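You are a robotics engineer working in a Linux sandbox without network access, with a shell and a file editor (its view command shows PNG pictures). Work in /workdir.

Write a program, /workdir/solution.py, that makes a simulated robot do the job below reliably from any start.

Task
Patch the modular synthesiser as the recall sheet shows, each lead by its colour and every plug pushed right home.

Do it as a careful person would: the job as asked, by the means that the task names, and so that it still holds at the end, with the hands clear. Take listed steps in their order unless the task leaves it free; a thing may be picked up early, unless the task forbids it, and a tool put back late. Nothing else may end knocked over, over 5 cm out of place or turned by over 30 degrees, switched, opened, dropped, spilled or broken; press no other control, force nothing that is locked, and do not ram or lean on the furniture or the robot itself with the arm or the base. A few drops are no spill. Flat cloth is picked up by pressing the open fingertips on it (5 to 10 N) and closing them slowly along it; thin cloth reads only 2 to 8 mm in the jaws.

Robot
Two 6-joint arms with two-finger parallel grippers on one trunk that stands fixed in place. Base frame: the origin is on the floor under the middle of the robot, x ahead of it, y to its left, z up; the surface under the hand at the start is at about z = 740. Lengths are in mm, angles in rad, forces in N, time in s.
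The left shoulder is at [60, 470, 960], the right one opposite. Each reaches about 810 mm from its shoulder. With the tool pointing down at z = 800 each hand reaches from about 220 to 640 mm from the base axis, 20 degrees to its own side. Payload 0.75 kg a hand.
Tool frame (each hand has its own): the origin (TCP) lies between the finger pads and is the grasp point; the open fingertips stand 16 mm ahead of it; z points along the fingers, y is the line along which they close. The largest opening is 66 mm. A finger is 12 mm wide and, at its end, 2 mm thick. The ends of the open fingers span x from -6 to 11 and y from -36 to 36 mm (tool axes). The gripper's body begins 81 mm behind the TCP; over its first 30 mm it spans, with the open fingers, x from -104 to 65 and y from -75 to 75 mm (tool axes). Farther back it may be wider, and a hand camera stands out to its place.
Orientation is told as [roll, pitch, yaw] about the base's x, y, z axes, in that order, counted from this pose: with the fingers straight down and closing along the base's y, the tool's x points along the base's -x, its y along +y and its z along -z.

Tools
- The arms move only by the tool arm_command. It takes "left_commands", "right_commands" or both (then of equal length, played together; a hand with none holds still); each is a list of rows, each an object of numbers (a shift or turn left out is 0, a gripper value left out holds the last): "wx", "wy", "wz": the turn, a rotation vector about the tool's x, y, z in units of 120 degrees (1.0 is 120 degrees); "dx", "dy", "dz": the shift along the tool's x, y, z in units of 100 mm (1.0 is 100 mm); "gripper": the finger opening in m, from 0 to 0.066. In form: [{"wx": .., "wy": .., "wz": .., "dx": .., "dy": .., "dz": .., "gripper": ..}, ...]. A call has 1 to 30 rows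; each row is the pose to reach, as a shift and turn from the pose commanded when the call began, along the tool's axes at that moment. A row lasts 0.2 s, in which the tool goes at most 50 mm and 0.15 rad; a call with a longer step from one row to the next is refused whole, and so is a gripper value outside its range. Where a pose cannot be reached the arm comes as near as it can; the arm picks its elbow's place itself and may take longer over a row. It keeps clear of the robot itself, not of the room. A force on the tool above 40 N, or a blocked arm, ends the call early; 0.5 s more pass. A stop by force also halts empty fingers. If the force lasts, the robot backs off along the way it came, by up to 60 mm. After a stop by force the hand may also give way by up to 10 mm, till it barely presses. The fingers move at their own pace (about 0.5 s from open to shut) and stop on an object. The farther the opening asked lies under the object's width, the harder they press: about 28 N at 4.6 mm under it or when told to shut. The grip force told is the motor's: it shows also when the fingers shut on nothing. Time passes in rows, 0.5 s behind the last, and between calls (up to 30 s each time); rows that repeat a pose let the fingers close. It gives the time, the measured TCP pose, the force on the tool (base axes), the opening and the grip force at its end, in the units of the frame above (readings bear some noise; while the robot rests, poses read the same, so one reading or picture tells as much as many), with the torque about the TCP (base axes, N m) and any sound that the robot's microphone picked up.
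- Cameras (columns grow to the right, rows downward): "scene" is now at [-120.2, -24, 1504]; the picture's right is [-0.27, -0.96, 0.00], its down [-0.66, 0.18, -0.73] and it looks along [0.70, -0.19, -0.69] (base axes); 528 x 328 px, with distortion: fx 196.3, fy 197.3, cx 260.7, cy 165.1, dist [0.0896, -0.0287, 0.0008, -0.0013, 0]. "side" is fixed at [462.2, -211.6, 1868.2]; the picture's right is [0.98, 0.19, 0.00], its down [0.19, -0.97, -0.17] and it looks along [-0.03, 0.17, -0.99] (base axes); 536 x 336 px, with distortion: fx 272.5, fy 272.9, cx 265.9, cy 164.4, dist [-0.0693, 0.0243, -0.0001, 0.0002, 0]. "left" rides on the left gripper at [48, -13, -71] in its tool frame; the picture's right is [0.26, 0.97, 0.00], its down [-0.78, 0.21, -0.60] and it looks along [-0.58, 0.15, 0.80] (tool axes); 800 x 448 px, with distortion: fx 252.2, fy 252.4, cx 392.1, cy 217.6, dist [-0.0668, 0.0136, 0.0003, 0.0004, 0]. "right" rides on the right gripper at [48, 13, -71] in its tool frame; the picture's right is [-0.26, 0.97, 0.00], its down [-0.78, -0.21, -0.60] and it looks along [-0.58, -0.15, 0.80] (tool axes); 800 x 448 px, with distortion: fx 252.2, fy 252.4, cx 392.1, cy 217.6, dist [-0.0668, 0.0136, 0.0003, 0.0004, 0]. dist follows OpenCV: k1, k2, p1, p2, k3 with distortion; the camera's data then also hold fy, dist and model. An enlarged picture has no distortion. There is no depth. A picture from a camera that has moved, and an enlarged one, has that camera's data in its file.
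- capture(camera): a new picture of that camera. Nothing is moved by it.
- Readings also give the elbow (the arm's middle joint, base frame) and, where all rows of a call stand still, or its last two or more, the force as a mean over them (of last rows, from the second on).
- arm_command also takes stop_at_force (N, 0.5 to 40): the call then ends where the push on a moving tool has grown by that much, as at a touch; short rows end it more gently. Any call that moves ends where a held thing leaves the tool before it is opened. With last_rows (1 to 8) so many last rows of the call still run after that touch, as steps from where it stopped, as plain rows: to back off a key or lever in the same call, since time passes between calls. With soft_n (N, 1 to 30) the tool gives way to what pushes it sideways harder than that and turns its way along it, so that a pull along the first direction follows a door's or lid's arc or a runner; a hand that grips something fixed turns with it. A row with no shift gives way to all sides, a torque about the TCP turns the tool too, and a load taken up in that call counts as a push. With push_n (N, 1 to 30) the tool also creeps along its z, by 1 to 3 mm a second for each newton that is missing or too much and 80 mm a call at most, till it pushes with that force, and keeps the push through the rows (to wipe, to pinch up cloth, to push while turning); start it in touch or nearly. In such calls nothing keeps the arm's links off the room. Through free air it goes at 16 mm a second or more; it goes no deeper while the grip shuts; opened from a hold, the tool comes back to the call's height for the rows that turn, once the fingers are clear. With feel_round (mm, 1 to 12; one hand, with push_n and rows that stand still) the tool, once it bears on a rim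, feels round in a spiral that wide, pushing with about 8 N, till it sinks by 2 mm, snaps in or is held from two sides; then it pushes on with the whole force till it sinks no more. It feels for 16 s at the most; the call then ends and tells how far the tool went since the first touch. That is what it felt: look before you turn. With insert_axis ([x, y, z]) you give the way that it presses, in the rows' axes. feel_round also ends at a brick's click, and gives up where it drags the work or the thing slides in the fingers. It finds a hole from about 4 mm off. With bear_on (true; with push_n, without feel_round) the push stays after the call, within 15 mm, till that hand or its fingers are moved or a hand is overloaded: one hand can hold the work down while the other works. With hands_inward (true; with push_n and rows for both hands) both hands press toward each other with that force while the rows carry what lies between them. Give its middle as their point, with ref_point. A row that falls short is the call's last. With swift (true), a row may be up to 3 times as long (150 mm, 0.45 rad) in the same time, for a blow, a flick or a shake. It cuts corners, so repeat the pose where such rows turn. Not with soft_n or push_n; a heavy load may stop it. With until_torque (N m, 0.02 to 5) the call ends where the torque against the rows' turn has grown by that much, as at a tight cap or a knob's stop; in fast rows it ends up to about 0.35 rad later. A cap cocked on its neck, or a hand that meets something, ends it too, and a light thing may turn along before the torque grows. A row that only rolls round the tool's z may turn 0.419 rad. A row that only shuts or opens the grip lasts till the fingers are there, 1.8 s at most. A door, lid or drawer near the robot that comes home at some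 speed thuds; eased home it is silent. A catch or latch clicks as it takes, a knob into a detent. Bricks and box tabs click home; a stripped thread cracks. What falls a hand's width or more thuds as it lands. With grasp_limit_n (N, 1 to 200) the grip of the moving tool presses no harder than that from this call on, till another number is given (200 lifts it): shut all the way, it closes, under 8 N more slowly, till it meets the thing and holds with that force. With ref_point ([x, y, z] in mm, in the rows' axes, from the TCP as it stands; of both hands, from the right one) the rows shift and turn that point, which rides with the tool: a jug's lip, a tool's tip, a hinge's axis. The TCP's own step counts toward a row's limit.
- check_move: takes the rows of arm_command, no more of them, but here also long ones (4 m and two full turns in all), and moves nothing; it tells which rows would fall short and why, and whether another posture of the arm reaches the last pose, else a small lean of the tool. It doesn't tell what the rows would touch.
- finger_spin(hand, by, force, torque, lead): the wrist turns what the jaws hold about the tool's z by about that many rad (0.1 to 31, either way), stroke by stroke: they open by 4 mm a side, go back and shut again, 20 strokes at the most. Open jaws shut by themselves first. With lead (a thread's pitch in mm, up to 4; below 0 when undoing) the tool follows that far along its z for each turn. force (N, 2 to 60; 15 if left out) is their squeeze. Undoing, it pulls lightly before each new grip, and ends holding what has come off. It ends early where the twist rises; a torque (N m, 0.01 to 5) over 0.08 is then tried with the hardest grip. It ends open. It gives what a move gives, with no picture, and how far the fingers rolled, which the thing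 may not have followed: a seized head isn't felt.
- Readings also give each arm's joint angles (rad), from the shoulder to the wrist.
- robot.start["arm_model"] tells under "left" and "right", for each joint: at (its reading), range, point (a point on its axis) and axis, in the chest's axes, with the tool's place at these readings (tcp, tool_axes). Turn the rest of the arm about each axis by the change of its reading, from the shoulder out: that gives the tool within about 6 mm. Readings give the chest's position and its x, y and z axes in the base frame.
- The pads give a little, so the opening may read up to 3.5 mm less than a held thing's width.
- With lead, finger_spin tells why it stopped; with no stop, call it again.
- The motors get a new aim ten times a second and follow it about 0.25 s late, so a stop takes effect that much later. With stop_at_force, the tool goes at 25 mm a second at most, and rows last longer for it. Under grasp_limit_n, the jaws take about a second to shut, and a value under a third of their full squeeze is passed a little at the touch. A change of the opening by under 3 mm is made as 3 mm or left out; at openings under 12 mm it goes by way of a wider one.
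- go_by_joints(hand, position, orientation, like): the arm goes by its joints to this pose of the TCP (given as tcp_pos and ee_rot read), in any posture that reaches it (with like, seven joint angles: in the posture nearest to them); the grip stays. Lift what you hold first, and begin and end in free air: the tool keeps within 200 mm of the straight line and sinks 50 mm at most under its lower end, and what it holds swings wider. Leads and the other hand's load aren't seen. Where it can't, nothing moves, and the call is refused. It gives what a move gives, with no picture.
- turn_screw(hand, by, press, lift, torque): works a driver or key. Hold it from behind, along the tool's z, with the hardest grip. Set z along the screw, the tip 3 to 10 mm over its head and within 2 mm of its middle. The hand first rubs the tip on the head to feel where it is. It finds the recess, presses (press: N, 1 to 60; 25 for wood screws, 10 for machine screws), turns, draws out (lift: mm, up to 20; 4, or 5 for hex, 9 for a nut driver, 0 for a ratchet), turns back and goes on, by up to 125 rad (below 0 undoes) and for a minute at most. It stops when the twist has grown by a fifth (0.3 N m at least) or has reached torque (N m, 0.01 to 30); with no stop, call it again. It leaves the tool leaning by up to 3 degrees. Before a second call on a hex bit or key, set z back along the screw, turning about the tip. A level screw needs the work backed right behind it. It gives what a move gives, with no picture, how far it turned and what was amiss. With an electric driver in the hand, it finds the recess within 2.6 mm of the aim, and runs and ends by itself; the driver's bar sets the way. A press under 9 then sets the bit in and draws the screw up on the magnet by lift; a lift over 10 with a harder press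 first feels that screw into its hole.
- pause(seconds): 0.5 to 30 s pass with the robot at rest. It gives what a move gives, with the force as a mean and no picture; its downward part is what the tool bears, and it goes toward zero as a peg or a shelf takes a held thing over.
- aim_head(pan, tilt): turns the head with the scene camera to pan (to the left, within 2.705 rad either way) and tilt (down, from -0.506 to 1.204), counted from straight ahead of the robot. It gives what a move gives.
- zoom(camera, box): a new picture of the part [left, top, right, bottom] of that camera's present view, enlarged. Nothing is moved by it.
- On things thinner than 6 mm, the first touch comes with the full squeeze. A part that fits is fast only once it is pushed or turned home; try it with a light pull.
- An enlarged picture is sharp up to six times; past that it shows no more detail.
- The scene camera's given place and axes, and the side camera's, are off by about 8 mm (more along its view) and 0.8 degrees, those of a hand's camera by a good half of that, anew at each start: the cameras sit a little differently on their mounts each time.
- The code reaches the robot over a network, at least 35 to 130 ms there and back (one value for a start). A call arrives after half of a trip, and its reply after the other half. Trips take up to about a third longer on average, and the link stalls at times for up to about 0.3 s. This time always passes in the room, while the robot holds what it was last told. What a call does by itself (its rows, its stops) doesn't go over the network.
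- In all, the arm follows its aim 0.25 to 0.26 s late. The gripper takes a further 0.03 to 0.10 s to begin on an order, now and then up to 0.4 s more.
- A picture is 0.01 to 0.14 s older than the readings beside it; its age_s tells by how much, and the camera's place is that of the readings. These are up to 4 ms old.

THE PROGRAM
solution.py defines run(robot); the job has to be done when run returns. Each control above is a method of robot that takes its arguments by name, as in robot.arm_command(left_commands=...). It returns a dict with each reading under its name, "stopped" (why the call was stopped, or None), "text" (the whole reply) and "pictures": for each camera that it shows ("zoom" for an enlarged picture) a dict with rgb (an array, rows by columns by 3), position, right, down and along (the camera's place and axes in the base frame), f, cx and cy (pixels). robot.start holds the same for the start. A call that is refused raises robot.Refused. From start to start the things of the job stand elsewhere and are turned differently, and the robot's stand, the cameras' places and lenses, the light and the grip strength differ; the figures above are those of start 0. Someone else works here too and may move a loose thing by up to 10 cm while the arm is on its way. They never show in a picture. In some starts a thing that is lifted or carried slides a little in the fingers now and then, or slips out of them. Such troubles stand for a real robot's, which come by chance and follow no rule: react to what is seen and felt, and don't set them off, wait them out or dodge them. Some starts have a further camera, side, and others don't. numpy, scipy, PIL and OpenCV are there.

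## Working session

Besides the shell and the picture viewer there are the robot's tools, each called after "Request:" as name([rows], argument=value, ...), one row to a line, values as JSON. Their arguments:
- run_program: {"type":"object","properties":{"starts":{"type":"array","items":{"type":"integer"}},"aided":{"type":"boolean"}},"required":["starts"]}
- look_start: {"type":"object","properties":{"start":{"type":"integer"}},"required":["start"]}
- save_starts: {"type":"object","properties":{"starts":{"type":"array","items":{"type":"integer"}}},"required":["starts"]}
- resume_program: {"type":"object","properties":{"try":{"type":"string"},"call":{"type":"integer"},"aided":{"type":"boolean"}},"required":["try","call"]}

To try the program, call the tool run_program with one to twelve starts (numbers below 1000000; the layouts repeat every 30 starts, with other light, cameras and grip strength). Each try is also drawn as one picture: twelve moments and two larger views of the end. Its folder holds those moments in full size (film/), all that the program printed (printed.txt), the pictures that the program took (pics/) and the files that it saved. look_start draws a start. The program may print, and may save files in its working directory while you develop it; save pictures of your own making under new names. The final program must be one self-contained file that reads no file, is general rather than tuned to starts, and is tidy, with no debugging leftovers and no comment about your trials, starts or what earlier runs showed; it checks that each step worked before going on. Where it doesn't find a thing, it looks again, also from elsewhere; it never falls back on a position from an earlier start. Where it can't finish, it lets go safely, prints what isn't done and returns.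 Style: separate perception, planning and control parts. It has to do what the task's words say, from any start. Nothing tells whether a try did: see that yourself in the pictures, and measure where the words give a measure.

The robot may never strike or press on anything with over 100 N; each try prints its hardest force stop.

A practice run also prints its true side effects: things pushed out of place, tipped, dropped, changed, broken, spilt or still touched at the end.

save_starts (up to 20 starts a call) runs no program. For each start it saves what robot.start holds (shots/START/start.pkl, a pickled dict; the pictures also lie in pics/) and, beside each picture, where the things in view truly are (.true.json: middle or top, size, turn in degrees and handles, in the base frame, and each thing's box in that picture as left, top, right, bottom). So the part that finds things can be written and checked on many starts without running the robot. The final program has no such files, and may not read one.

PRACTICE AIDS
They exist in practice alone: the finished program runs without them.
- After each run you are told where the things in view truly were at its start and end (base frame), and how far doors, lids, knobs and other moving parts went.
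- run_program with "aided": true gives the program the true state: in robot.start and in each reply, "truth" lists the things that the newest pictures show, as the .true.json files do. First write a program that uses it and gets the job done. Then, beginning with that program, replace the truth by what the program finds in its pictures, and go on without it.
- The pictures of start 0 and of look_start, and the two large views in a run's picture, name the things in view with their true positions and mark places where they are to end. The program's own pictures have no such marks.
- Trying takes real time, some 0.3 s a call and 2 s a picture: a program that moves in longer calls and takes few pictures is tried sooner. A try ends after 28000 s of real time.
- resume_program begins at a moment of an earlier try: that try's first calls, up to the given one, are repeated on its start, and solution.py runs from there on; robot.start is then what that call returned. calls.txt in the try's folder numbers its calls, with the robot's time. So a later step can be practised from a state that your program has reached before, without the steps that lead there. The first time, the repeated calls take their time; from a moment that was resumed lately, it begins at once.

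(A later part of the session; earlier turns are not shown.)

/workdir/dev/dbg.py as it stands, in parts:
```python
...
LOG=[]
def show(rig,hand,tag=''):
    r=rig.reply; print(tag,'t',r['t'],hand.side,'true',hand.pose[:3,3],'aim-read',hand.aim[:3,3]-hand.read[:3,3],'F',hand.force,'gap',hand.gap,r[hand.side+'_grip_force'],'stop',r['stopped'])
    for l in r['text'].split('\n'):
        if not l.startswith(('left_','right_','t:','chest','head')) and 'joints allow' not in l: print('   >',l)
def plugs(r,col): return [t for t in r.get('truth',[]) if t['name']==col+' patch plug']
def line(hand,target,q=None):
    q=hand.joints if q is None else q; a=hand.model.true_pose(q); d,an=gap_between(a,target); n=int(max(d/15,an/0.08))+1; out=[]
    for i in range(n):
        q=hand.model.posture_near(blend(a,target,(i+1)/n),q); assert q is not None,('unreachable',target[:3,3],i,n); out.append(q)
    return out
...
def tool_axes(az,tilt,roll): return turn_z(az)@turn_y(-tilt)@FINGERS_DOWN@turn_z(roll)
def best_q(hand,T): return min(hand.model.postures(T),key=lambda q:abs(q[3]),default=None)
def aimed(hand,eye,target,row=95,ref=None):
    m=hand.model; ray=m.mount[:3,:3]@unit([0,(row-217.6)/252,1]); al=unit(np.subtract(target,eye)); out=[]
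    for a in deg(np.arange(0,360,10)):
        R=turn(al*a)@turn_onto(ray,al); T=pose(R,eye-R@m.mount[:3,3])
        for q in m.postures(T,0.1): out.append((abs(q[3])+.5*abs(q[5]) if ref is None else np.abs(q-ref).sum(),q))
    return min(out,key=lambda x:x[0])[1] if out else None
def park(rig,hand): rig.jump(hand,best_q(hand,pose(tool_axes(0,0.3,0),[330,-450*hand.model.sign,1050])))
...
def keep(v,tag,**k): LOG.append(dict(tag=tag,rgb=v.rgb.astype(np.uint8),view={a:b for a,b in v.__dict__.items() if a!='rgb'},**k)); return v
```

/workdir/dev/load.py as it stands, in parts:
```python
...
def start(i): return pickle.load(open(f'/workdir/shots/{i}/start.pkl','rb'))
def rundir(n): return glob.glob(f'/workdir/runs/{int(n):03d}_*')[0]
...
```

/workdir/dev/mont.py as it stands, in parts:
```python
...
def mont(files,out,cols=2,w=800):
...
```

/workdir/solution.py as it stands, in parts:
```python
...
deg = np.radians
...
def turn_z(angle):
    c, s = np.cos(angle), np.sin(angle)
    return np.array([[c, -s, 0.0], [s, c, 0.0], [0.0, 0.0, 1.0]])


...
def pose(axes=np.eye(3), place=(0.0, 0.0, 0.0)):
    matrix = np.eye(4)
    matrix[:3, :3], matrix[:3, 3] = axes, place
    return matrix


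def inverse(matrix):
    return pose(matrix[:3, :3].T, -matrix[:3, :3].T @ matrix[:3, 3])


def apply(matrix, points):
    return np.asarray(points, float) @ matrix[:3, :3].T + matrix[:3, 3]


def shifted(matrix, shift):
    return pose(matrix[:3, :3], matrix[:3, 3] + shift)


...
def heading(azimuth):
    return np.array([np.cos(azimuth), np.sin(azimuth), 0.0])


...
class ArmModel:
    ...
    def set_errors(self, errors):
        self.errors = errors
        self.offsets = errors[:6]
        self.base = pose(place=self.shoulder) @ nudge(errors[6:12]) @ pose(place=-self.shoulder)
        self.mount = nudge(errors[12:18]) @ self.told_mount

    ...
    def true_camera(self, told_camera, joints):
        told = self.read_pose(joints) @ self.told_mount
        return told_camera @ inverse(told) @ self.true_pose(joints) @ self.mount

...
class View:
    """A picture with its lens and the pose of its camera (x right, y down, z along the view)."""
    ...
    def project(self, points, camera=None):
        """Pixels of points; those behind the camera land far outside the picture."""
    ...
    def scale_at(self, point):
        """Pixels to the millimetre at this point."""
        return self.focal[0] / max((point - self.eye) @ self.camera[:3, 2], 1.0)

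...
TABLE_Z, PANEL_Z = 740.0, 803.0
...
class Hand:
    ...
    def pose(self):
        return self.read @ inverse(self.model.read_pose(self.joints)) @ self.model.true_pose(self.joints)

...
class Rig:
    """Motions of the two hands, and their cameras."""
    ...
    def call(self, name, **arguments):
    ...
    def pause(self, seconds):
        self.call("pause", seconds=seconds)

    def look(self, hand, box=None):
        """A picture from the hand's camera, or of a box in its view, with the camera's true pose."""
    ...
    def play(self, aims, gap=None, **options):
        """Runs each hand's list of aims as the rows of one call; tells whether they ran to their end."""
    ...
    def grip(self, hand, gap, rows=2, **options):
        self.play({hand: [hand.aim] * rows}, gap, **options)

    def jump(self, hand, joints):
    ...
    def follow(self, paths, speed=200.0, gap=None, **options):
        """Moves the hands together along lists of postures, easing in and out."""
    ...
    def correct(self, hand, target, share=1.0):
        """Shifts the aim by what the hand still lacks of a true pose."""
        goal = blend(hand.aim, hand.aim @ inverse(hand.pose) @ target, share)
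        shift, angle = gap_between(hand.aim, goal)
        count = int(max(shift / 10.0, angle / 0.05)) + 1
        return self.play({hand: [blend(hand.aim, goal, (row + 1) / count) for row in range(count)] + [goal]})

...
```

```bash
cd /workdir; cat dev/load.py dev/dbg.py dev/ex5.py dev/mont.py; cat runs/007*/printed.txt | tail -60
```

```text
import glob, pickle, sys, time, json
for _f in sorted(glob.glob('/workdir/src/*.py')): exec(compile(open(_f).read(),_f,'exec'))
np.set_printoptions(precision=2,suppress=True,linewidth=200)
def start(i): return pickle.load(open(f'/workdir/shots/{i}/start.pkl','rb'))
def rundir(n): return glob.glob(f'/workdir/runs/{int(n):03d}_*')[0]
def save(name,im): cv2.imwrite('/workdir/tmp/'+name,np.clip(im,0,255).astype(np.uint8)[...,::-1] if im.ndim==3 else np.clip(im,0,255).astype(np.uint8))
import pickle, time
np.set_printoptions(precision=2,suppress=True,linewidth=200)
LOG=[]
def show(rig,hand,tag=''):
    r=rig.reply; print(tag,'t',r['t'],hand.side,'true',hand.pose[:3,3],'aim-read',hand.aim[:3,3]-hand.read[:3,3],'F',hand.force,'gap',hand.gap,r[hand.side+'_grip_force'],'stop',r['stopped'])
    for l in r['text'].split('\n'):
        if not l.startswith(('left_','right_','t:','chest','head')) and 'joints allow' not in l: print('   >',l)
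def plugs(r,col): return [t for t in r.get('truth',[]) if t['name']==col+' patch plug']
def line(hand,target,q=None):
    q=hand.joints if q is None else q; a=hand.model.true_pose(q); d,an=gap_between(a,target); n=int(max(d/15,an/0.08))+1; out=[]
    for i in range(n):
        q=hand.model.posture_near(blend(a,target,(i+1)/n),q); assert q is not None,('unreachable',target[:3,3],i,n); out.append(q)
    return out
def jline(a,b,n=30): return [a+(b-a)*(i+1)/n for i in range(n)]
def tool_axes(az,tilt,roll): return turn_z(az)@turn_y(-tilt)@FINGERS_DOWN@turn_z(roll)
def best_q(hand,T): return min(hand.model.postures(T),key=lambda q:abs(q[3]),default=None)
def aimed(hand,eye,target,row=95,ref=None):
    m=hand.model; ray=m.mount[:3,:3]@unit([0,(row-217.6)/252,1]); al=unit(np.subtract(target,eye)); out=[]
    for a in deg(np.arange(0,360,10)):
        R=turn(al*a)@turn_onto(ray,al); T=pose(R,eye-R@m.mount[:3,3])
        for q in m.postures(T,0.1): out.append((abs(q[3])+.5*abs(q[5]) if ref is None else np.abs(q-ref).sum(),q))
    return min(out,key=lambda x:x[0])[1] if out else None
def park(rig,hand): rig.jump(hand,best_q(hand,pose(tool_axes(0,0.3,0),[330,-450*hand.model.sign,1050])))
def calib(rig):
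    S={s:[] for s in SIDES}; c=np.array([410,-20,PANEL_Z]); park(rig,rig.hands['left'])
    for side in ('right','left'):
        h=rig.hands[side]; m=h.model; ray=m.mount[:3,:3]@unit([0,-0.42,1])
        for az,tilt,roll,dist in [(30,40,150,330),(75,45,-150,280),(50,20,60,250),(15,15,0,250),(80,30,-20,230),(45,25,-70,240)]:
            R=tool_axes(deg(az)*m.sign,deg(tilt),deg(roll)*m.sign); q=None
            for extra in (0,30,60,-30):
                T=pose(R,c-R@ray*(dist+extra)-R@m.mount[:3,3]); q=best_q(h,T)
                if q is not None and T[2,3]>900: break
            if q is None: print('no pose',az,tilt,roll); continue
            try: rig.jump(h,q)
            except Setback as e: print(e); continue
            rig.pause(0.5); v=rig.look(h); s=sight_panel(v); print(side,az,tilt,roll,None if s is None else len(s.jacks),(h.joints-q)*1000)
            if s: S[side].append(s); c=np.r_[(v.camera@inverse(s.camera_on_panel))[:2,3],PANEL_Z]
        park(rig,h)
    P,m=calibrate({s:h.model for s,h in rig.hands.items()},S); print('panel',P[:3,3],np.degrees(np.arctan2(P[1,0],P[0,0])),m)
    for h in rig.hands.values(): a=h.model; print(np.degrees(a.errors[:9]),a.errors[9:12],np.degrees(a.errors[12:15]),a.errors[15:])
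    return P
def keep(v,tag,**k): LOG.append(dict(tag=tag,rgb=v.rgb.astype(np.uint8),view={a:b for a,b in v.__dict__.items() if a!='rgb'},**k)); return v
def run(robot):
    t0=time.time(); rig=Rig(robot); L,R=rig.hands['left'],rig.hands['right']
    try:
        P=calib(rig); print('real',time.time()-t0); LOG.append(dict(tag='cal',P=P,err={s:h.model.errors for s,h in rig.hands.items()}))
        r=rig.call('capture',camera='scene'); t=plugs(r,'red')[0]; c=np.array(t['centre']); az=deg(t['yaw']-90); print(t)
        T=pose(tool_axes(az,0,0),c+[0,0,11]-heading(az)*5)
        rig.jump(L,best_q(L,shifted(T,[0,0,90]))); rig.grip(L,36); rig.pause(.5); keep(rig.look(L),'over'); keep(rig.look(L,[300,40,500,200]),'overz')
        rig.follow({L:line(L,shifted(T,[0,0,12]))},100); show(rig,L,'low'); 
        for i in range(3): rig.correct(L,shifted(T,[0,0,12])); print(L.pose[:3,3]-T[:3,3])
        rig.correct(L,T); show(rig,L,'at'); keep(rig.look(L),'at'); rig.grip(L,0,4); show(rig,L,'shut'); keep(rig.look(L),'shut')
        rig.follow({L:line(L,shifted(T,[-60,-40,200]))},150); show(rig,L,'up')
        H=pose(tool_axes(az,deg(70),0),[440,250,1330])
        rig.follow({L:line(L,H)},150); show(rig,L,'high')
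        for i in range(12):
            if i%4==0: rig.call('capture',camera='scene')
            rig.pause(.5); print(rig.reply['t'],[(p['centre'],p['yaw'],p['tilt']) for p in plugs(rig.reply,'red')])
        rig.jump(R,aimed(R,[380,-150,1130],[400,250,1120])); rig.pause(.5); keep(rig.look(R),'hang'); keep(rig.look(R,[200,0,600,230]),'hangz')
        for i in range(4): rig.pause(.5); print(rig.reply['t'],[(p['centre'],p['yaw'],p['tilt']) for p in plugs(rig.reply,'red')])
    finally:
        print('real',time.time()-t0); pickle.dump(LOG,open('log.pkl','wb'))
import sys, cv2, numpy as np, os
def mont(files,out,cols=2,w=800):
    ims=[]
    for f in files:
        im=cv2.imread(f) if isinstance(f,str) else f
        h=int(w*448/800); s=min(w/im.shape[1],h/im.shape[0]); im=cv2.resize(im,(int(im.shape[1]*s),int(im.shape[0]*s)),interpolation=cv2.INTER_AREA)
        c=np.zeros((h,w,3),np.uint8); c[:im.shape[0],:im.shape[1]]=im
        if isinstance(f,str): cv2.putText(c,os.path.basename(f)[:-4],(4,16),0,0.55,(0,255,255),2)
        ims.append(c)
    while len(ims)%cols: ims.append(np.zeros_like(ims[0]))
    cv2.imwrite(out,np.vstack([np.hstack(ims[i:i+cols]) for i in range(0,len(ims),cols)]))
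if __name__=='__main__':
    import glob
    d=glob.glob('runs/'+sys.argv[1]+'*')[0]; cols=int(sys.argv[2]); w=int(sys.argv[3])
    fs=[]
    for a in sys.argv[4:]:
        if a=='all': fs+=sorted(glob.glob(f'{d}/pics/*.png'),key=lambda f:int(os.path.basename(f).split('_')[0]))[4:]
        elif '-' in a:
            lo,hi=map(int,a.split('-')); fs+=[f for f in sorted(glob.glob(f'{d}/pics/*.png'),key=lambda f:int(os.path.basename(f).split('_')[0])) if lo<=int(os.path.basename(f).split('_')[0])<=hi]
        else: fs+=sorted(glob.glob(f'{d}/pics/{int(a):03d}_*.png'))
    mont(fs,'tmp/m.png',cols,w)
right 30 40 150 12 [-5.46 17.33 -3.03  4.31  1.33  9.81]
right 75 45 -150 11 [  3.94  -0.47  -3.81   4.05  -1.05 -13.37]
right 50 20 60 13 [-2.74  0.57  9.29  4.96 -3.63  0.29]
right 15 15 0 13 [0.56 4.34 4.09 4.96 4.54 2.48]
right 80 30 -20 None [ 4.3  25.04 -5.49 -6.87 -0.03  1.47]
right 45 25 -70 None [-2.34 23.35 -5.03 -3.23  1.94  0.89]
left 30 40 150 12 [-3.15  0.15  9.5   6.93 -2.72  0.14]
left 75 45 -150 12 [  3.12   1.8   -3.86   0.93   0.93 -10.63]
left 50 20 60 13 [-4.27  3.78  7.03  3.99  2.96  2.68]
no pose 15 15 0
left 80 30 -20 None [ 3.47  4.61 -5.33 -3.51  3.1   5.62]
left 45 25 -70 12 [ 0.23 31.77  3.71 -2.27  6.51 -0.35]
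panel [456.61 -51.97 803.  ] 6.062019858806436 [0.16 0.27 0.35 0.39 0.24 0.16 0.27 0.17]
[-2.27 -0.17 -0.6   5.29  3.51 -0.59 -0.49  0.17  0.01] [ 0.37 -0.18 -0.3 ] [0.16 0.48 0.05] [-1.35  0.86  6.12]
[ 1.69  0.34  0.19 -3.86 -0.27 -0.18 -0.2  -0.62  0.01] [-0.36  0.17 -0.17] [ 0.7   0.53 -0.02] [-2.43  0.46  1.28]
real 34.066457986831665
{'name': 'red patch plug', 'centre': [489.0, 408.0, 747.0], 'size': [14.0, 14.0, 75.0], 'yaw': 89.0, 'tilt': 90, 'foot_top_z': [737.0, 756.0]}
low t 53.6 left true [484.95 410.04 770.1 ] aim-read [ 3.65 -2.92  5.22] F [-1.1  0.2  0.6] gap 36.0 0.0 stop None
[ 1.12  0.34 10.71]
[-1.01 -1.41  9.77]
[-2.66  0.01  9.66]
at t 57.7 left true [484.63 407.71 764.19] aim-read [ 6.24 -0.91  4.9 ] F [-1.8  0.4  0.9] gap 36.0 0.0 stop None
shut t 59.4 left true [484.65 407.82 763.82] aim-read [ 6.24 -1.01  5.3 ] F [-2.36  0.29  1.51] gap 12.2 28.1 stop None
up t 62.1 left true [422.77 370.3  948.01] aim-read [ 3.51 -3.17 15.73] F [ 1.4  0.2 -1.3] gap 12.2 28.1 stop None
high t 66.1 left true [ 440.37  251.12 1325.22] aim-read [-3.11  1.63 11.37] F [-1.5  1.5 -3.4] gap 12.2 28.0 stop None
67.3 [([461.0, 252.0, 1315.0], 155.0, 158), ([426.0, 240.0, 897.0], -155.0, 3)]
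68.3 [([461.0, 252.0, 1315.0], 155.0, 158), ([432.0, 242.0, 897.0], -155.0, 4)]
69.4 [([461.0, 252.0, 1315.0], 155.0, 158), ([433.0, 242.0, 897.0], -154.0, 4)]
70.5 [([461.0, 252.0, 1316.0], 155.0, 158), ([433.0, 242.0, 897.0], -154.0, 4)]
71.6 [([461.0, 252.0, 1316.0], 155.0, 158), ([432.0, 242.0, 898.0], -154.0, 4)]
72.7 [([461.0, 252.0, 1316.0], 155.0, 158), ([432.0, 242.0, 898.0], -154.0, 4)]
73.7 [([461.0, 252.0, 1316.0], 155.0, 159), ([432.0, 242.0, 898.0], -154.0, 4)]
74.8 [([461.0, 252.0, 1316.0], 155.0, 159), ([432.0, 242.0, 898.0], -154.0, 4)]
76.0 [([461.0, 252.0, 1316.0], 155.0, 159), ([432.0, 242.0, 898.0], -154.0, 4)]
77.0 [([461.0, 252.0, 1316.0], 155.0, 159), ([432.0, 242.0, 898.0], -154.0, 4)]
78.1 [([461.0, 252.0, 1316.0], 155.0, 159), ([432.0, 242.0, 898.0], -154.0, 4)]
79.2 [([461.0, 252.0, 1316.0], 155.0, 159), ([432.0, 242.0, 898.0], -154.0, 4)]
84.4 [([461.0, 251.0, 1317.0], 155.0, 159), ([433.0, 242.0, 899.0], -154.0, 4)]
85.5 [([461.0, 251.0, 1317.0], 155.0, 159), ([433.0, 242.0, 899.0], -154.0, 4)]
86.5 [([461.0, 251.0, 1317.0], 155.0, 159), ([433.0, 242.0, 899.0], -154.0, 4)]
87.6 [([461.0, 251.0, 1317.0], 155.0, 159), ([433.0, 242.0, 899.0], -154.0, 4)]
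real 75.69797968864441
```

```bash
cd /workdir; python3 dev/mont.py 007 2 700 49 57 60 82; ls runs/007*/pics | tail -30; ls start0/pics
```

```text
028_left.json
028_left.png
032_left.json
032_left.png
035_left.json
035_left.png
039_left.json
039_left.png
042_left.json
042_left.png
045_scene.json
045_scene.png
049_left.json
049_left.png
050_zoom.json
050_zoom.png
057_left.json
057_left.png
060_left.json
060_left.png
064_scene.json
064_scene.png
069_scene.json
069_scene.png
074_scene.json
074_scene.png
082_right.json
082_right.png
083_zoom.json
083_zoom.png
000_left.json
000_left.png
000_right.json
000_right.png
000_scene.json
000_scene.png
000_side.json
000_side.png
```

View /workdir/tmp/m.png

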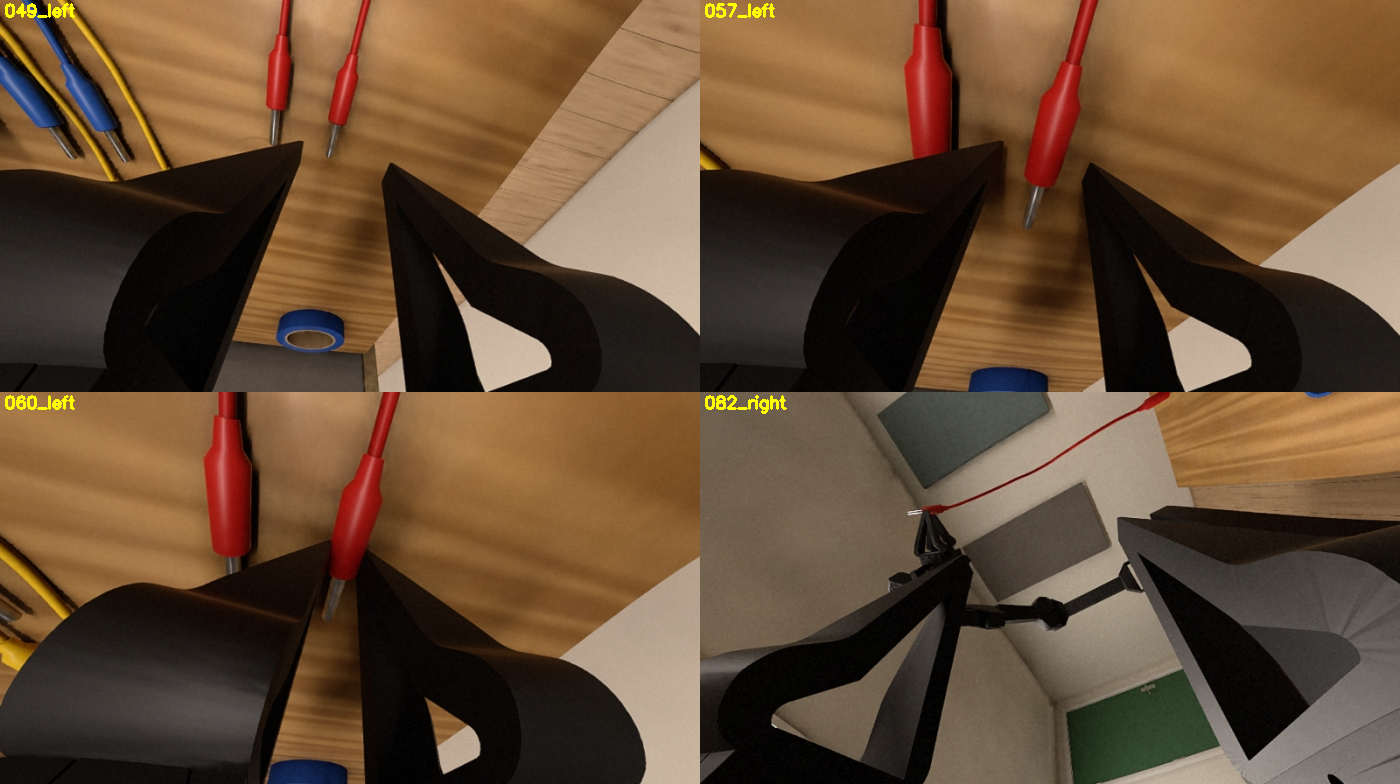

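View /workdir/start0/pics/000_scene.png

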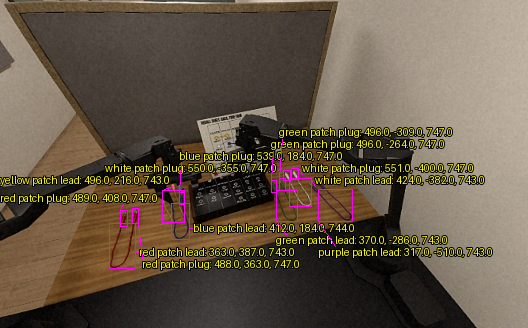

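```bash
cd /workdir; cat runs/007*/calls.txt | sed -n 38,52p; python3 - <<'E'
exec(open('dev/load.py').read())
s=start(0); print(np.array(s['arm_model']['left']['range'])); print([k for k in s.keys()])
L=pickle.load(open(rundir(7)+'/log.pkl','rb')); print(L[0].keys())
import os; print(os.listdir(rundir(7)))
E
```

```text
38 49.2 s go_by_joints
39 50.4 s arm_command
40 51.4 s pause
41 51.5 s capture
42 51.6 s zoom
43 53.6 s arm_command
44 54.5 s arm_command
45 55.5 s arm_command
46 56.5 s arm_command
47 57.7 s arm_command
48 57.8 s capture
49 59.4 s arm_command
50 59.5 s capture
51 62.1 s arm_command
52 66.1 s arm_command
[[-3.05  3.05]
 [-1.82  1.22]
 [ 0.    0.  ]
 [ 0.03  3.11]
 [-3.05  3.05]
 [-1.83  2.2 ]
 [-3.05  3.05]]
['stopped', 'text', 't', 'left_tcp_pos', 'left_ee_rot', 'left_contact_force', 'left_moment', 'left_finger_gap', 'left_grip_force', 'left_joint angles', 'left_elbow', 'right_tcp_pos', 'right_ee_rot', 'right_contact_force', 'right_moment', 'right_finger_gap', 'right_grip_force', 'right_joint angles', 'right_elbow', 'chest position', 'chest axes', 'head pan, tilt', 'pictures', 'arm_model']
dict_keys(['tag', 'P', 'err'])
['film', 'calls.txt', 'solution.py', 'printed.txt', 'pics', 'log.pkl', 'film.png']
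```

```bash
cd /workdir; sed -n 33,38p runs/007*/calls.txt; cat >> dev/dbg.py <<'E'
def resumed(robot,start,run):
    import glob
    robot.start['arm_model']=pickle.load(open(f'/workdir/shots/{start}/start.pkl','rb'))['arm_model']
    cal=pickle.load(open(glob.glob(f'/workdir/runs/{run:03d}_*')[0]+'/log.pkl','rb'))[0]
    rig=Rig(robot)
    for s,h in rig.hands.items(): h.model.set_errors(cal['err'][s])
    LOG.append(cal); return rig,cal['P']
def tp(rig,col,cam='scene'):
    r=rig.call('capture',camera=cam); return plugs(r,col)
def ptp(rig,col,tag,cam='scene'):
    p=tp(rig,col,cam); print(tag,rig.reply['t'],[(a['centre'],a['yaw'],a['tilt']) for a in p]); return p
def shot(rig,h,tag,col,point=None,half=45):
    v=rig.look(h) ; keep(v,tag,side=h.side,pose=h.pose,gap=h.gap)
    if point is not None:
        u=v.project(np.array([point]))[0]; s=v.scale_at(np.array(point))*half
        w=min(s*800/448,399); hh=w*448/800; u=np.clip(u,[w,hh],[800-w,448-hh])
        r=rig.robot.zoom(camera=h.side,box=[int(u[0]-w),int(u[1]-hh),int(u[0]+w),int(u[1]+hh)])
        z=View(next(iter(r['pictures'].values()))); z.joints=h.joints; z.camera=h.model.true_camera(z.told,z.joints)
        keep(z,tag+'z',side=h.side,pose=h.pose,gap=h.gap,truth=plugs(r,col))
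    return v
def glide(rig,h,T,speed=150,**k): return rig.follow({h:line(h,T)},speed,**k)
E
cat > dev/ex6.py <<'E'
def run(robot):
    t0=time.time(); rig,P=resumed(robot,0,7); L,R=rig.hands['left'],rig.hands['right']
    try:
        t=tp(rig,'red')[0]; c=np.array(t['centre']); az=deg(t['yaw']-90)
        g=c-heading(az)*(37+70); g[2]=TABLE_Z+15
        T=pose(tool_axes(az,0,0),g)
        rig.jump(L,best_q(L,shifted(T,[0,0,70]))); rig.grip(L,44); rig.pause(.5); shot(rig,L,'over','red')
        glide(rig,L,shifted(T,[0,0,15]),100); rig.correct(L,shifted(T,[0,0,15])); show(rig,L,'low')
        for i in range(5):
            rig.play({L:[shifted(L.aim,[0,0,-6])]*2}); show(rig,L,'down')
        shot(rig,L,'at','red'); rig.grip(L,0,4); show(rig,L,'shut'); shot(rig,L,'shut','red')
        glide(rig,L,shifted(T,[20,-60,200])); show(rig,L,'up')
        H=pose(tool_axes(az,deg(30),0),[400,220,1200]); glide(rig,L,H); rig.pause(2); ptp(rig,'red','t30')
        rig.jump(R,aimed(R,[400,-150,1050],[420,220,1080])); rig.pause(.5); shot(rig,R,'hang30','red')
        for tilt,roll in ((60,0),(90,0),(90,90)):
            H=pose(tool_axes(deg(-30),deg(tilt),deg(roll)),[400,200,1240]); glide(rig,L,H); rig.pause(2); ptp(rig,'red',f't{tilt} {roll}','right'); show(rig,L)
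    finally:
        print('real',time.time()-t0); pickle.dump(LOG,open('log.pkl','wb'))
E
cat src/*.py dev/dbg.py dev/ex6.py > solution.py
```

```text
33 43.3 s go_by_joints
34 44.4 s pause
35 44.5 s capture
36 46.6 s go_by_joints
37 47.4 s capture
38 49.2 s go_by_joints
```

Request:
resume_program(try="007_start0", call=36, aided=true)

```text
start 0: the program ran to its end; ended at 89 s after 31 calls; force stops 1, the hardest at 42 N; side effects: modular red lead is still touched; picture: runs/008_start0/film.png
truly, at the start (base frame, mm): yellow patch lead middle [496.0, 216.0, 743.0]; yellow patch plug middle [605.0, 281.0, 747.0], turned 108.0 degrees; yellow patch plug middle [629.0, 224.0, 747.0], turned 102.0 degrees; white patch lead middle [424.0, -382.0, 743.0]; white patch plug middle [550.0, -355.0, 747.0], turned 92.0 degrees; white patch plug middle [551.0, -400.0, 747.0], turned 92.0 degrees; blue patch lead middle [412.0, 184.0, 744.0]; blue patch plug middle [533.0, 229.0, 747.0], turned 101.0 degrees; blue patch plug middle [539.0, 184.0, 747.0], turned 99.0 degrees; green patch lead middle [370.0, -286.0, 743.0]; green patch plug middle [496.0, -264.0, 747.0], turned 89.0 degrees; green patch plug middle [496.0, -309.0, 747.0], turned 89.0 degrees; red patch lead middle [363.0, 387.0, 743.0]; red patch plug middle [489.0, 408.0, 747.0], turned 89.0 degrees; red patch plug middle [488.0, 363.0, 747.0], turned 89.0 degrees; purple patch lead middle [317.0, -510.0, 743.0]
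truly, at the end (base frame, mm): yellow patch lead middle [496.0, 216.0, 743.0]; yellow patch plug middle [605.0, 281.0, 747.0], turned 108.0 degrees; yellow patch plug middle [629.0, 224.0, 747.0], turned 102.0 degrees; white patch lead middle [424.0, -382.0, 743.0]; white patch plug middle [550.0, -355.0, 747.0], turned 92.0 degrees; white patch plug middle [551.0, -400.0, 747.0], turned 92.0 degrees; blue patch lead middle [412.0, 184.0, 744.0]; blue patch plug middle [533.0, 229.0, 747.0], turned 101.0 degrees; blue patch plug middle [539.0, 184.0, 747.0], turned 99.0 degrees; green patch lead middle [370.0, -286.0, 743.0]; green patch plug middle [496.0, -264.0, 747.0], turned 89.0 degrees; green patch plug middle [496.0, -309.0, 747.0], turned 89.0 degrees; red patch lead middle [434.0, 232.0, 1143.0]; red patch plug middle [405.0, 179.0, 1144.0], turned 164.0 degrees; red patch plug middle [418.0, 234.0, 955.0], turned 171.0 degrees; purple patch lead middle [317.0, -510.0, 743.0]
low t 53.1 left true [383.01 409.88 769.6 ] aim-read [-0.32 -1.66  1.46] F [0.2 0.3 0.7] gap 44.0 0.0 stop None
down t 54.2 left true [381.97 409.88 764.18] aim-read [ 0.78 -1.46  0.86] F [0.8 0.4 1.4] gap 44.0 0.1 stop None
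down t 55.2 left true [381.24 410.23 758.05] aim-read [ 1.58 -1.56  0.96] F [-0.4  0.2  6.6] gap 43.9 0.1 stop None
down t 56.4 left true [381.42 410.36 757.72] aim-read [ 1.38 -1.66 -4.74] F [-7.   2.2 23.2] gap 43.7 0.0 stop None
down t 57.5 left true [381.33 410.35 758.12] aim-read [ 5.21 -0.91  3.45] F [-2.   0.2  7.2] gap 44.0 0.0 stop stopped in row 2 (left hand): the force on the tool passed its limit at 42 N (the readings are from after the stop); the commanded pose is now the measured one
   > stops so far: 1, the hardest at 42 N
   > stopped in row 2 (left hand): the force on the tool passed its limit at 42 N (the readings are from after the stop); the commanded pose is now the measured one
down t 58.5 left true [381.44 410.42 757.81] aim-read [ 5.11 -0.91 -2.25] F [-6.8  1.2 21.2] gap 43.7 0.1 stop None
   > stops so far: 1, the hardest at 42 N
shut t 60.2 left true [382.05 404.42 757.6 ] aim-read [ 4.71  5.29 -2.05] F [-6.42 -1.93 19.34] gap 3.4 27.2 stop None
   > stops so far: 1, the hardest at 42 N
up t 63.0 left true [398.2  352.11 946.72] aim-read [ 6.06 -3.34 13.72] F [ 0.2 -0.3 -1.5] gap 3.5 28.1 stop None
   > stops so far: 1, the hardest at 42 N
t30 68.8 [([487.0, 220.0, 1128.0], -81.0, 41), ([392.0, 244.0, 885.0], -65.0, 8)]
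t60 0 78.2 [([479.0, 151.0, 1179.0], -112.0, 44), ([416.0, 183.0, 913.0], -96.0, 5)]
 t 78.2 left true [ 399.19  197.99 1235.85] aim-read [-0.77  3.69 11.35] F [ 1.15 -2.    1.22] gap 3.4 27.9 stop None
   > stops so far: 1, the hardest at 42 N
t90 0 82.8 [([493.0, 182.0, 1198.0], -88.0, 48), ([439.0, 199.0, 913.0], -65.0, 4)]
 t 82.8 left true [ 400.02  198.45 1237.77] aim-read [-1.29  3.05  9.19] F [ 1.19 -1.7   0.5 ] gap 3.4 27.6 stop None
   > stops so far: 1, the hardest at 42 N
t90 90 89.3 [([405.0, 179.0, 1144.0], 164.0, 4), ([419.0, 230.0, 955.0], 171.0, 6)]
 t 89.3 left true [ 398.82  197.77 1236.71] aim-read [ 0.01  3.65 10.49] F [ 1.21 -1.64 -0.06] gap 3.4 28.1 stop None
   > stops so far: 1, the hardest at 42 N
real 52.77722358703613
```

View /workdir/runs/008_start0/film.png

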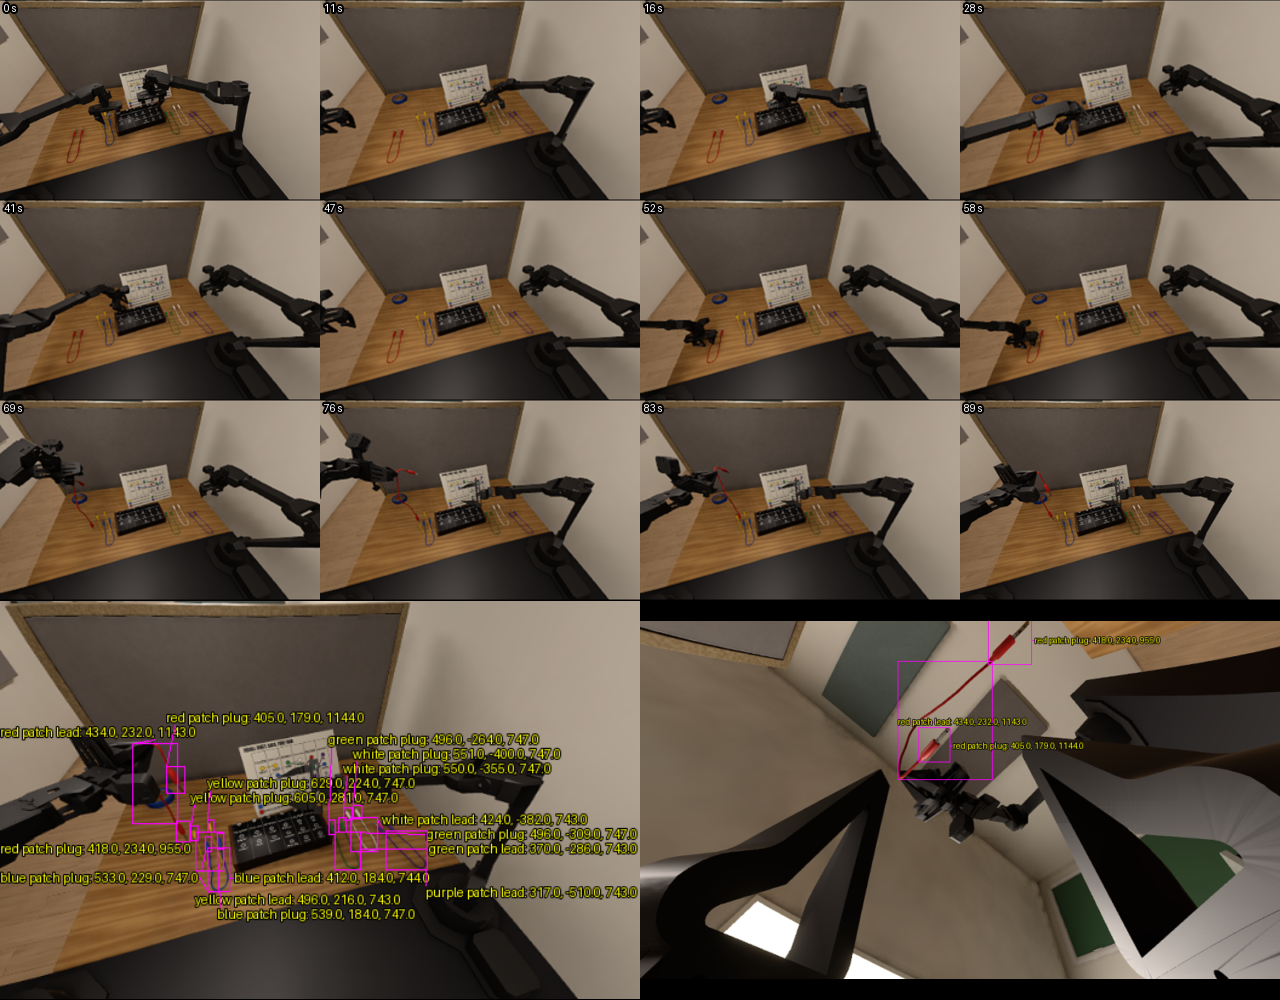

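```bash
cd /workdir; ls runs/008*/pics; python3 - <<'E'
import cv2,glob,numpy as np
fs=sorted(glob.glob('runs/008*/pics/*_right.png'))[-4:]
ims=[cv2.resize(cv2.imread(f)[0:260,230:520],None,fx=1.2,fy=1.2,interpolation=cv2.INTER_CUBIC) for f in fs]
cv2.imwrite('tmp/m.png',np.hstack(ims))
E
```

```text
046_scene.json
046_scene.png
050_left.json
050_left.png
060_left.json
060_left.png
062_left.json
062_left.png
068_scene.json
068_scene.png
071_right.json
071_right.png
075_right.json
075_right.png
079_right.json
079_right.png
083_right.json
083_right.png
```

View /workdir/tmp/m.png

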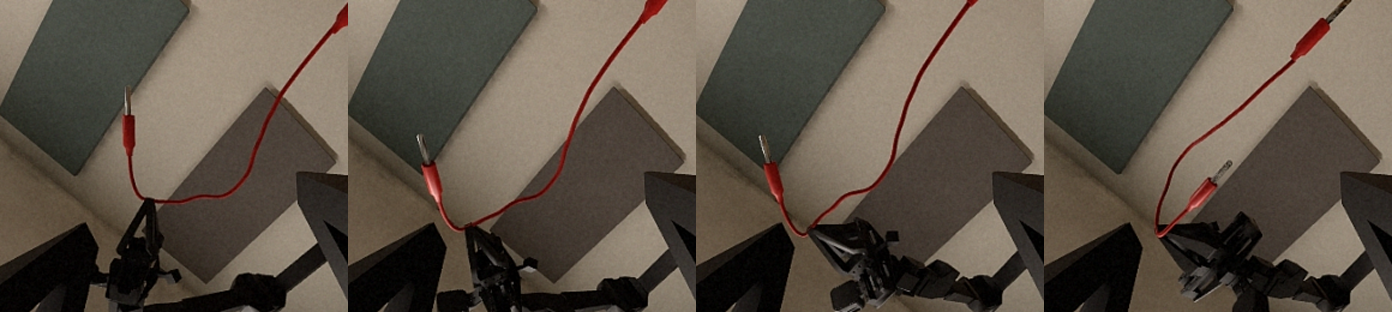

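```bash
cd /workdir; tail -5 runs/007*/calls.txt; cat >> dev/dbg.py <<'E'
def air_take(rig,h,col,az,alpha=deg(50),s=50,pick=lambda ps:min(ps,key=lambda p:p['centre'][2]),zg=5):
    p=pick(ptp(rig,col,'hang')); c=np.array(p['centre'])+[0,0,s-37.5]
    A=tool_axes(az,alpha,0); T=pose(A,c-A[:,2]*zg); pre=shifted(T,-heading(az)*60)
    q=best_q(h,shifted(T,-heading(az)*110)); rig.jump(h,q); rig.grip(h,50); rig.pause(.5); shot(rig,h,'far',col,c,50)
    glide(rig,h,pre,100); rig.correct(h,pre); shot(rig,h,'pre',col,c,45)
    p=pick(LOG[-1]['truth']); c=np.array(p['centre'])+[0,0,s-37.5]; T=pose(A,c-A[:,2]*zg)
    rig.correct(h,T); show(rig,h,'in'); print('err',h.pose[:3,3]-T[:3,3]); rig.correct(h,T); print('err',h.pose[:3,3]-T[:3,3]); shot(rig,h,'in',col,c-[0,0,25],30)
    rig.grip(h,0,4); show(rig,h,'shut'); shot(rig,h,'held',col,c-[0,0,25],28); p=pick(LOG[-1]['truth']); print(p)
    print('centre in tool',apply(inverse(h.pose),p['centre']))
    return inverse(h.pose)@pose(turn_z(az),np.array(p['centre'])-[0,0,37.5])
E
cat > dev/ex7.py <<'E'
def run(robot):
    t0=time.time(); rig,P=resumed(robot,0,7); L,R=rig.hands['left'],rig.hands['right']
    try:
        park(rig,R)
        H=pose(tool_axes(deg(-45),deg(90),0),[400,90,1350]); glide(rig,L,H); rig.pause(2)
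        tipR=air_take(rig,R,'red',deg(55))
        # swap
        TL=pose(tool_axes(deg(-45),deg(80),0),[390,150,1150]); TR=pose(tool_axes(deg(55),deg(70),deg(-45)),[400,-30,1100])
        rig.follow({L:line(L,TL),R:line(R,TR)},150); ptp(rig,'red','mid')
        TL=pose(tool_axes(deg(-45),deg(45),0),[380,160,1020]); TR=pose(tool_axes(deg(55),deg(90),deg(-90)),[410,-20,1330])
        rig.follow({L:line(L,TL),R:line(R,TR)},150); ptp(rig,'red','swapped'); show(rig,L); show(rig,R)
        rig.grip(L,50); glide(rig,L,shifted(TL,[-50,90,30]))
        for i in range(3): rig.pause(.5); ptp(rig,'red','free')
        tipL=air_take(rig,L,'red',deg(-55))
        LOG.append(dict(tag='tips',L=tipL,R=tipR))
    finally:
        print('real',time.time()-t0); pickle.dump(LOG,open('log.pkl','wb'))
E
cat src/*.py dev/dbg.py dev/ex7.py > solution.py
```

```text
71 83.3 s zoom
72 84.4 s pause
73 85.5 s pause
74 86.5 s pause
75 87.6 s pause
```

Request:
resume_program(try="007_start0", call=54, aided=true)

```text
start 0: the program crashed; ended at 98 s after 34 calls; force stops 0; side effects: modular red lead b is still touched; picture: runs/009_start0/film.png
truly, at the start (base frame, mm): yellow patch lead middle [496.0, 216.0, 743.0]; yellow patch plug middle [605.0, 281.0, 747.0], turned 108.0 degrees; yellow patch plug middle [629.0, 224.0, 747.0], turned 102.0 degrees; white patch lead middle [424.0, -382.0, 743.0]; white patch plug middle [550.0, -355.0, 747.0], turned 92.0 degrees; white patch plug middle [551.0, -400.0, 747.0], turned 92.0 degrees; blue patch lead middle [412.0, 184.0, 744.0]; blue patch plug middle [533.0, 229.0, 747.0], turned 101.0 degrees; blue patch plug middle [539.0, 184.0, 747.0], turned 99.0 degrees; green patch lead middle [370.0, -286.0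, 743.0]; green patch plug middle [496.0, -264.0, 747.0], turned 89.0 degrees; green patch plug middle [496.0, -309.0, 747.0], turned 89.0 degrees; red patch lead middle [363.0, 387.0, 743.0]; red patch plug middle [489.0, 408.0, 747.0], turned 89.0 degrees; red patch plug middle [488.0, 363.0, 747.0], turned 89.0 degrees; purple patch lead middle [317.0, -510.0, 743.0]
truly, at the end (base frame, mm): yellow patch lead middle [496.0, 216.0, 743.0]; yellow patch plug middle [605.0, 281.0, 747.0], turned 108.0 degrees; yellow patch plug middle [629.0, 224.0, 747.0], turned 102.0 degrees; white patch lead middle [424.0, -382.0, 743.0]; white patch plug middle [550.0, -355.0, 747.0], turned 92.0 degrees; white patch plug middle [551.0, -400.0, 747.0], turned 92.0 degrees; blue patch lead middle [412.0, 183.0, 744.0]; blue patch plug middle [532.0, 229.0, 747.0], turned 99.0 degrees; blue patch plug middle [539.0, 184.0, 747.0], turned 100.0 degrees; green patch lead middle [370.0, -286.0, 743.0]; green patch plug middle [496.0, -264.0, 747.0], turned 89.0 degrees; green patch plug middle [496.0, -309.0, 747.0], turned 89.0 degrees; red patch lead middle [367.0, 38.0, 977.0]; red patch plug middle [332.0, 73.0, 777.0], turned -85.0 degrees; red patch plug middle [415.0, -13.0, 1065.0], turned -172.0 degrees; purple patch lead middle [317.0, -510.0, 743.0]
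, 1063.0], -172.0, 42)]
swapped 89.3 [([409.0, 130.0, 1162.0], 113.0, 168), ([415.0, -14.0, 1064.0], -172.0, 42)]
 t 89.3 left true [ 395.78  140.49 1174.79] aim-read [   0.33   27.12 -147.11] F [-0.4  0.6 -0.8] gap 12.2 28.2 stop None
   > left hand out of reach, approached as far as the arm can: row 2 (row 2: the arm can't take that pose from this posture; short by 8.0 mm and 0.035 rad)
 t 89.3 right true [ 402.14  -13.96 1076.17] aim-read [  4.89 -10.32 263.27] F [-2.  -3.1 -1.2] gap 12.2 27.6 stop None
   > left hand out of reach, approached as far as the arm can: row 2 (row 2: the arm can't take that pose from this posture; short by 8.0 mm and 0.035 rad)
free 95.4 [([332.0, 73.0, 777.0], -85.0, 13), ([415.0, -13.0, 1064.0], -172.0, 42)]
free 96.5 [([332.0, 73.0, 777.0], -85.0, 13), ([415.0, -13.0, 1064.0], -172.0, 42)]
free 97.7 [([332.0, 73.0, 777.0], -85.0, 13), ([415.0, -13.0, 1065.0], -172.0, 42)]
hang 97.7 [([332.0, 73.0, 777.0], -85.0, 13), ([415.0, -13.0, 1065.0], -172.0, 42)]
real 40.431530237197876
Traceback (most recent call last):
  File "solution.py", line 434, in call
    reply = getattr(self.robot, name)(**arguments)
Refused: it found no way there; nothing moved

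The above exception was the direct cause of the following exception:

Traceback (most recent call last):
  File "solution.py", line 609, in run
    tipL=air_take(rig,L,'red',deg(-55))
  File "solution.py", line 589, in air_take
    q=best_q(h,shifted(T,-heading(az)*110)); rig.jump(h,q); rig.grip(h,50); rig.pause(.5); shot(rig,h,'far',col,c,50)
                                             ~~~~~~~~^^^^^
  File "solution.py", line 472, in jump
    reply = self.call("go_by_joints", hand=hand.side, position=aim[:3, 3].tolist(),
  File "solution.py", line 436, in call
    raise Setback(f"{name} was refused: {refusal}") from refusal
<run_path>.Setback: go_by_joints was refused: it found no way there; nothing moved
```

```bash
cd /workdir; head -24 runs/009*/printed.txt | cut -c1-260; ls runs/009*/pics | grep png | tr '\n' ' '; cat runs/009*/calls.txt | tail -36 | tr '\n' ';'; python3 - <<'E'
exec(open('dev/load.py').read())
L=pickle.load(open(rundir(9)+'/log.pkl','rb'))
from dev.mont import mont
ims=[l['rgb'][...,::-1].copy() for l in L if l['tag'] in('far','pre','prez','in','held','heldz')]
mont(ims,'tmp/m.png',3,460)
E
```

```text
hang 73.3 [([414.0, 79.0, 1345.0], 112.0, 179), ([409.0, 70.0, 924.0], 159.0, 4)]
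in t 82.5 right true [411.6   65.71 939.49] aim-read [ 5.24  2.51 14.22] F [-1.9 -3.4 -0.3] gap 50.0 0.1 stop None
err [ 3.79 -2.15 -0.22]
err [ 3.61 -2.08  0.27]
shut t 85.4 right true [411.55  66.07 939.78] aim-read [ 1.9   4.36 14.46] F [-1.79 -3.15  0.01] gap 12.2 28.3 stop None
{'name': 'red patch plug', 'centre': [416.0, 66.0, 924.0], 'size': [14.0, 14.0, 75.0], 'yaw': 163.0, 'tilt': 5, 'foot_top_z': [886.0, 963.0]}
centre in tool [10.39 -3.63 12.15]
mid 88.1 [([411.0, 130.0, 1167.0], 113.0, 169), ([412.0, -18.0, 1063.0], -172.0, 42)]
swapped 89.3 [([409.0, 130.0, 1162.0], 113.0, 168), ([415.0, -14.0, 1064.0], -172.0, 42)]
 t 89.3 left true [ 395.78  140.49 1174.79] aim-read [   0.33   27.12 -147.11] F [-0.4  0.6 -0.8] gap 12.2 28.2 stop None
   > left hand out of reach, approached as far as the arm can: row 2 (row 2: the arm can't take that pose from this posture; short by 8.0 mm and 0.035 rad)
 t 89.3 right true [ 402.14  -13.96 1076.17] aim-read [  4.89 -10.32 263.27] F [-2.  -3.1 -1.2] gap 12.2 27.6 stop None
   > left hand out of reach, approached as far as the arm can: row 2 (row 2: the arm can't take that pose from this posture; short by 8.0 mm and 0.035 rad)
free 95.4 [([332.0, 73.0, 777.0], -85.0, 13), ([415.0, -13.0, 1064.0], -172.0, 42)]
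free 96.5 [([332.0, 73.0, 777.0], -85.0, 13), ([415.0, -13.0, 1064.0], -172.0, 42)]
free 97.7 [([332.0, 73.0, 777.0], -85.0, 13), ([415.0, -13.0, 1065.0], -172.0, 42)]
hang 97.7 [([332.0, 73.0, 777.0], -85.0, 13), ([415.0, -13.0, 1065.0], -172.0, 42)]
real 40.431530237197876
Traceback (most recent call last):
  File "solution.py", line 434, in call
    reply = getattr(self.robot, name)(**arguments)
073_scene.png 077_right.png 078_zoom.png 082_right.png 083_zoom.png 086_right.png 087_zoom.png 090_right.png 091_zoom.png 093_scene.png 095_scene.png 100_scene.png 102_scene.png 104_scene.png 105_scene.png 52 66.1 s arm_command;53 66.2 s capture;54 67.3 s pause;55 68.1 s go_by_joints;56 70.7 s arm_command;57 73.3 s pause;58 73.3 s capture;59 75.4 s go_by_joints;60 76.6 s arm_command;61 77.6 s pause;62 77.7 s capture;63 77.8 s zoom;64 79.2 s arm_command;65 80.2 s arm_command;66 80.2 s capture;67 80.3 s zoom;68 82.5 s arm_command;69 83.5 s arm_command;70 83.6 s capture;71 83.6 s zoom;72 85.4 s arm_command;73 85.5 s capture;74 85.6 s zoom;75 88.1 s arm_command;76 88.2 s capture;77 89.3 s arm_command;78 89.3 s capture;79 90.9 s arm_command;80 94.3 s arm_command;81 95.4 s pause;82 95.5 s capture;83 96.5 s pause;84 96.6 s capture;85 97.7 s pause;86 97.7 s capture;87 97.8 s capture;
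```

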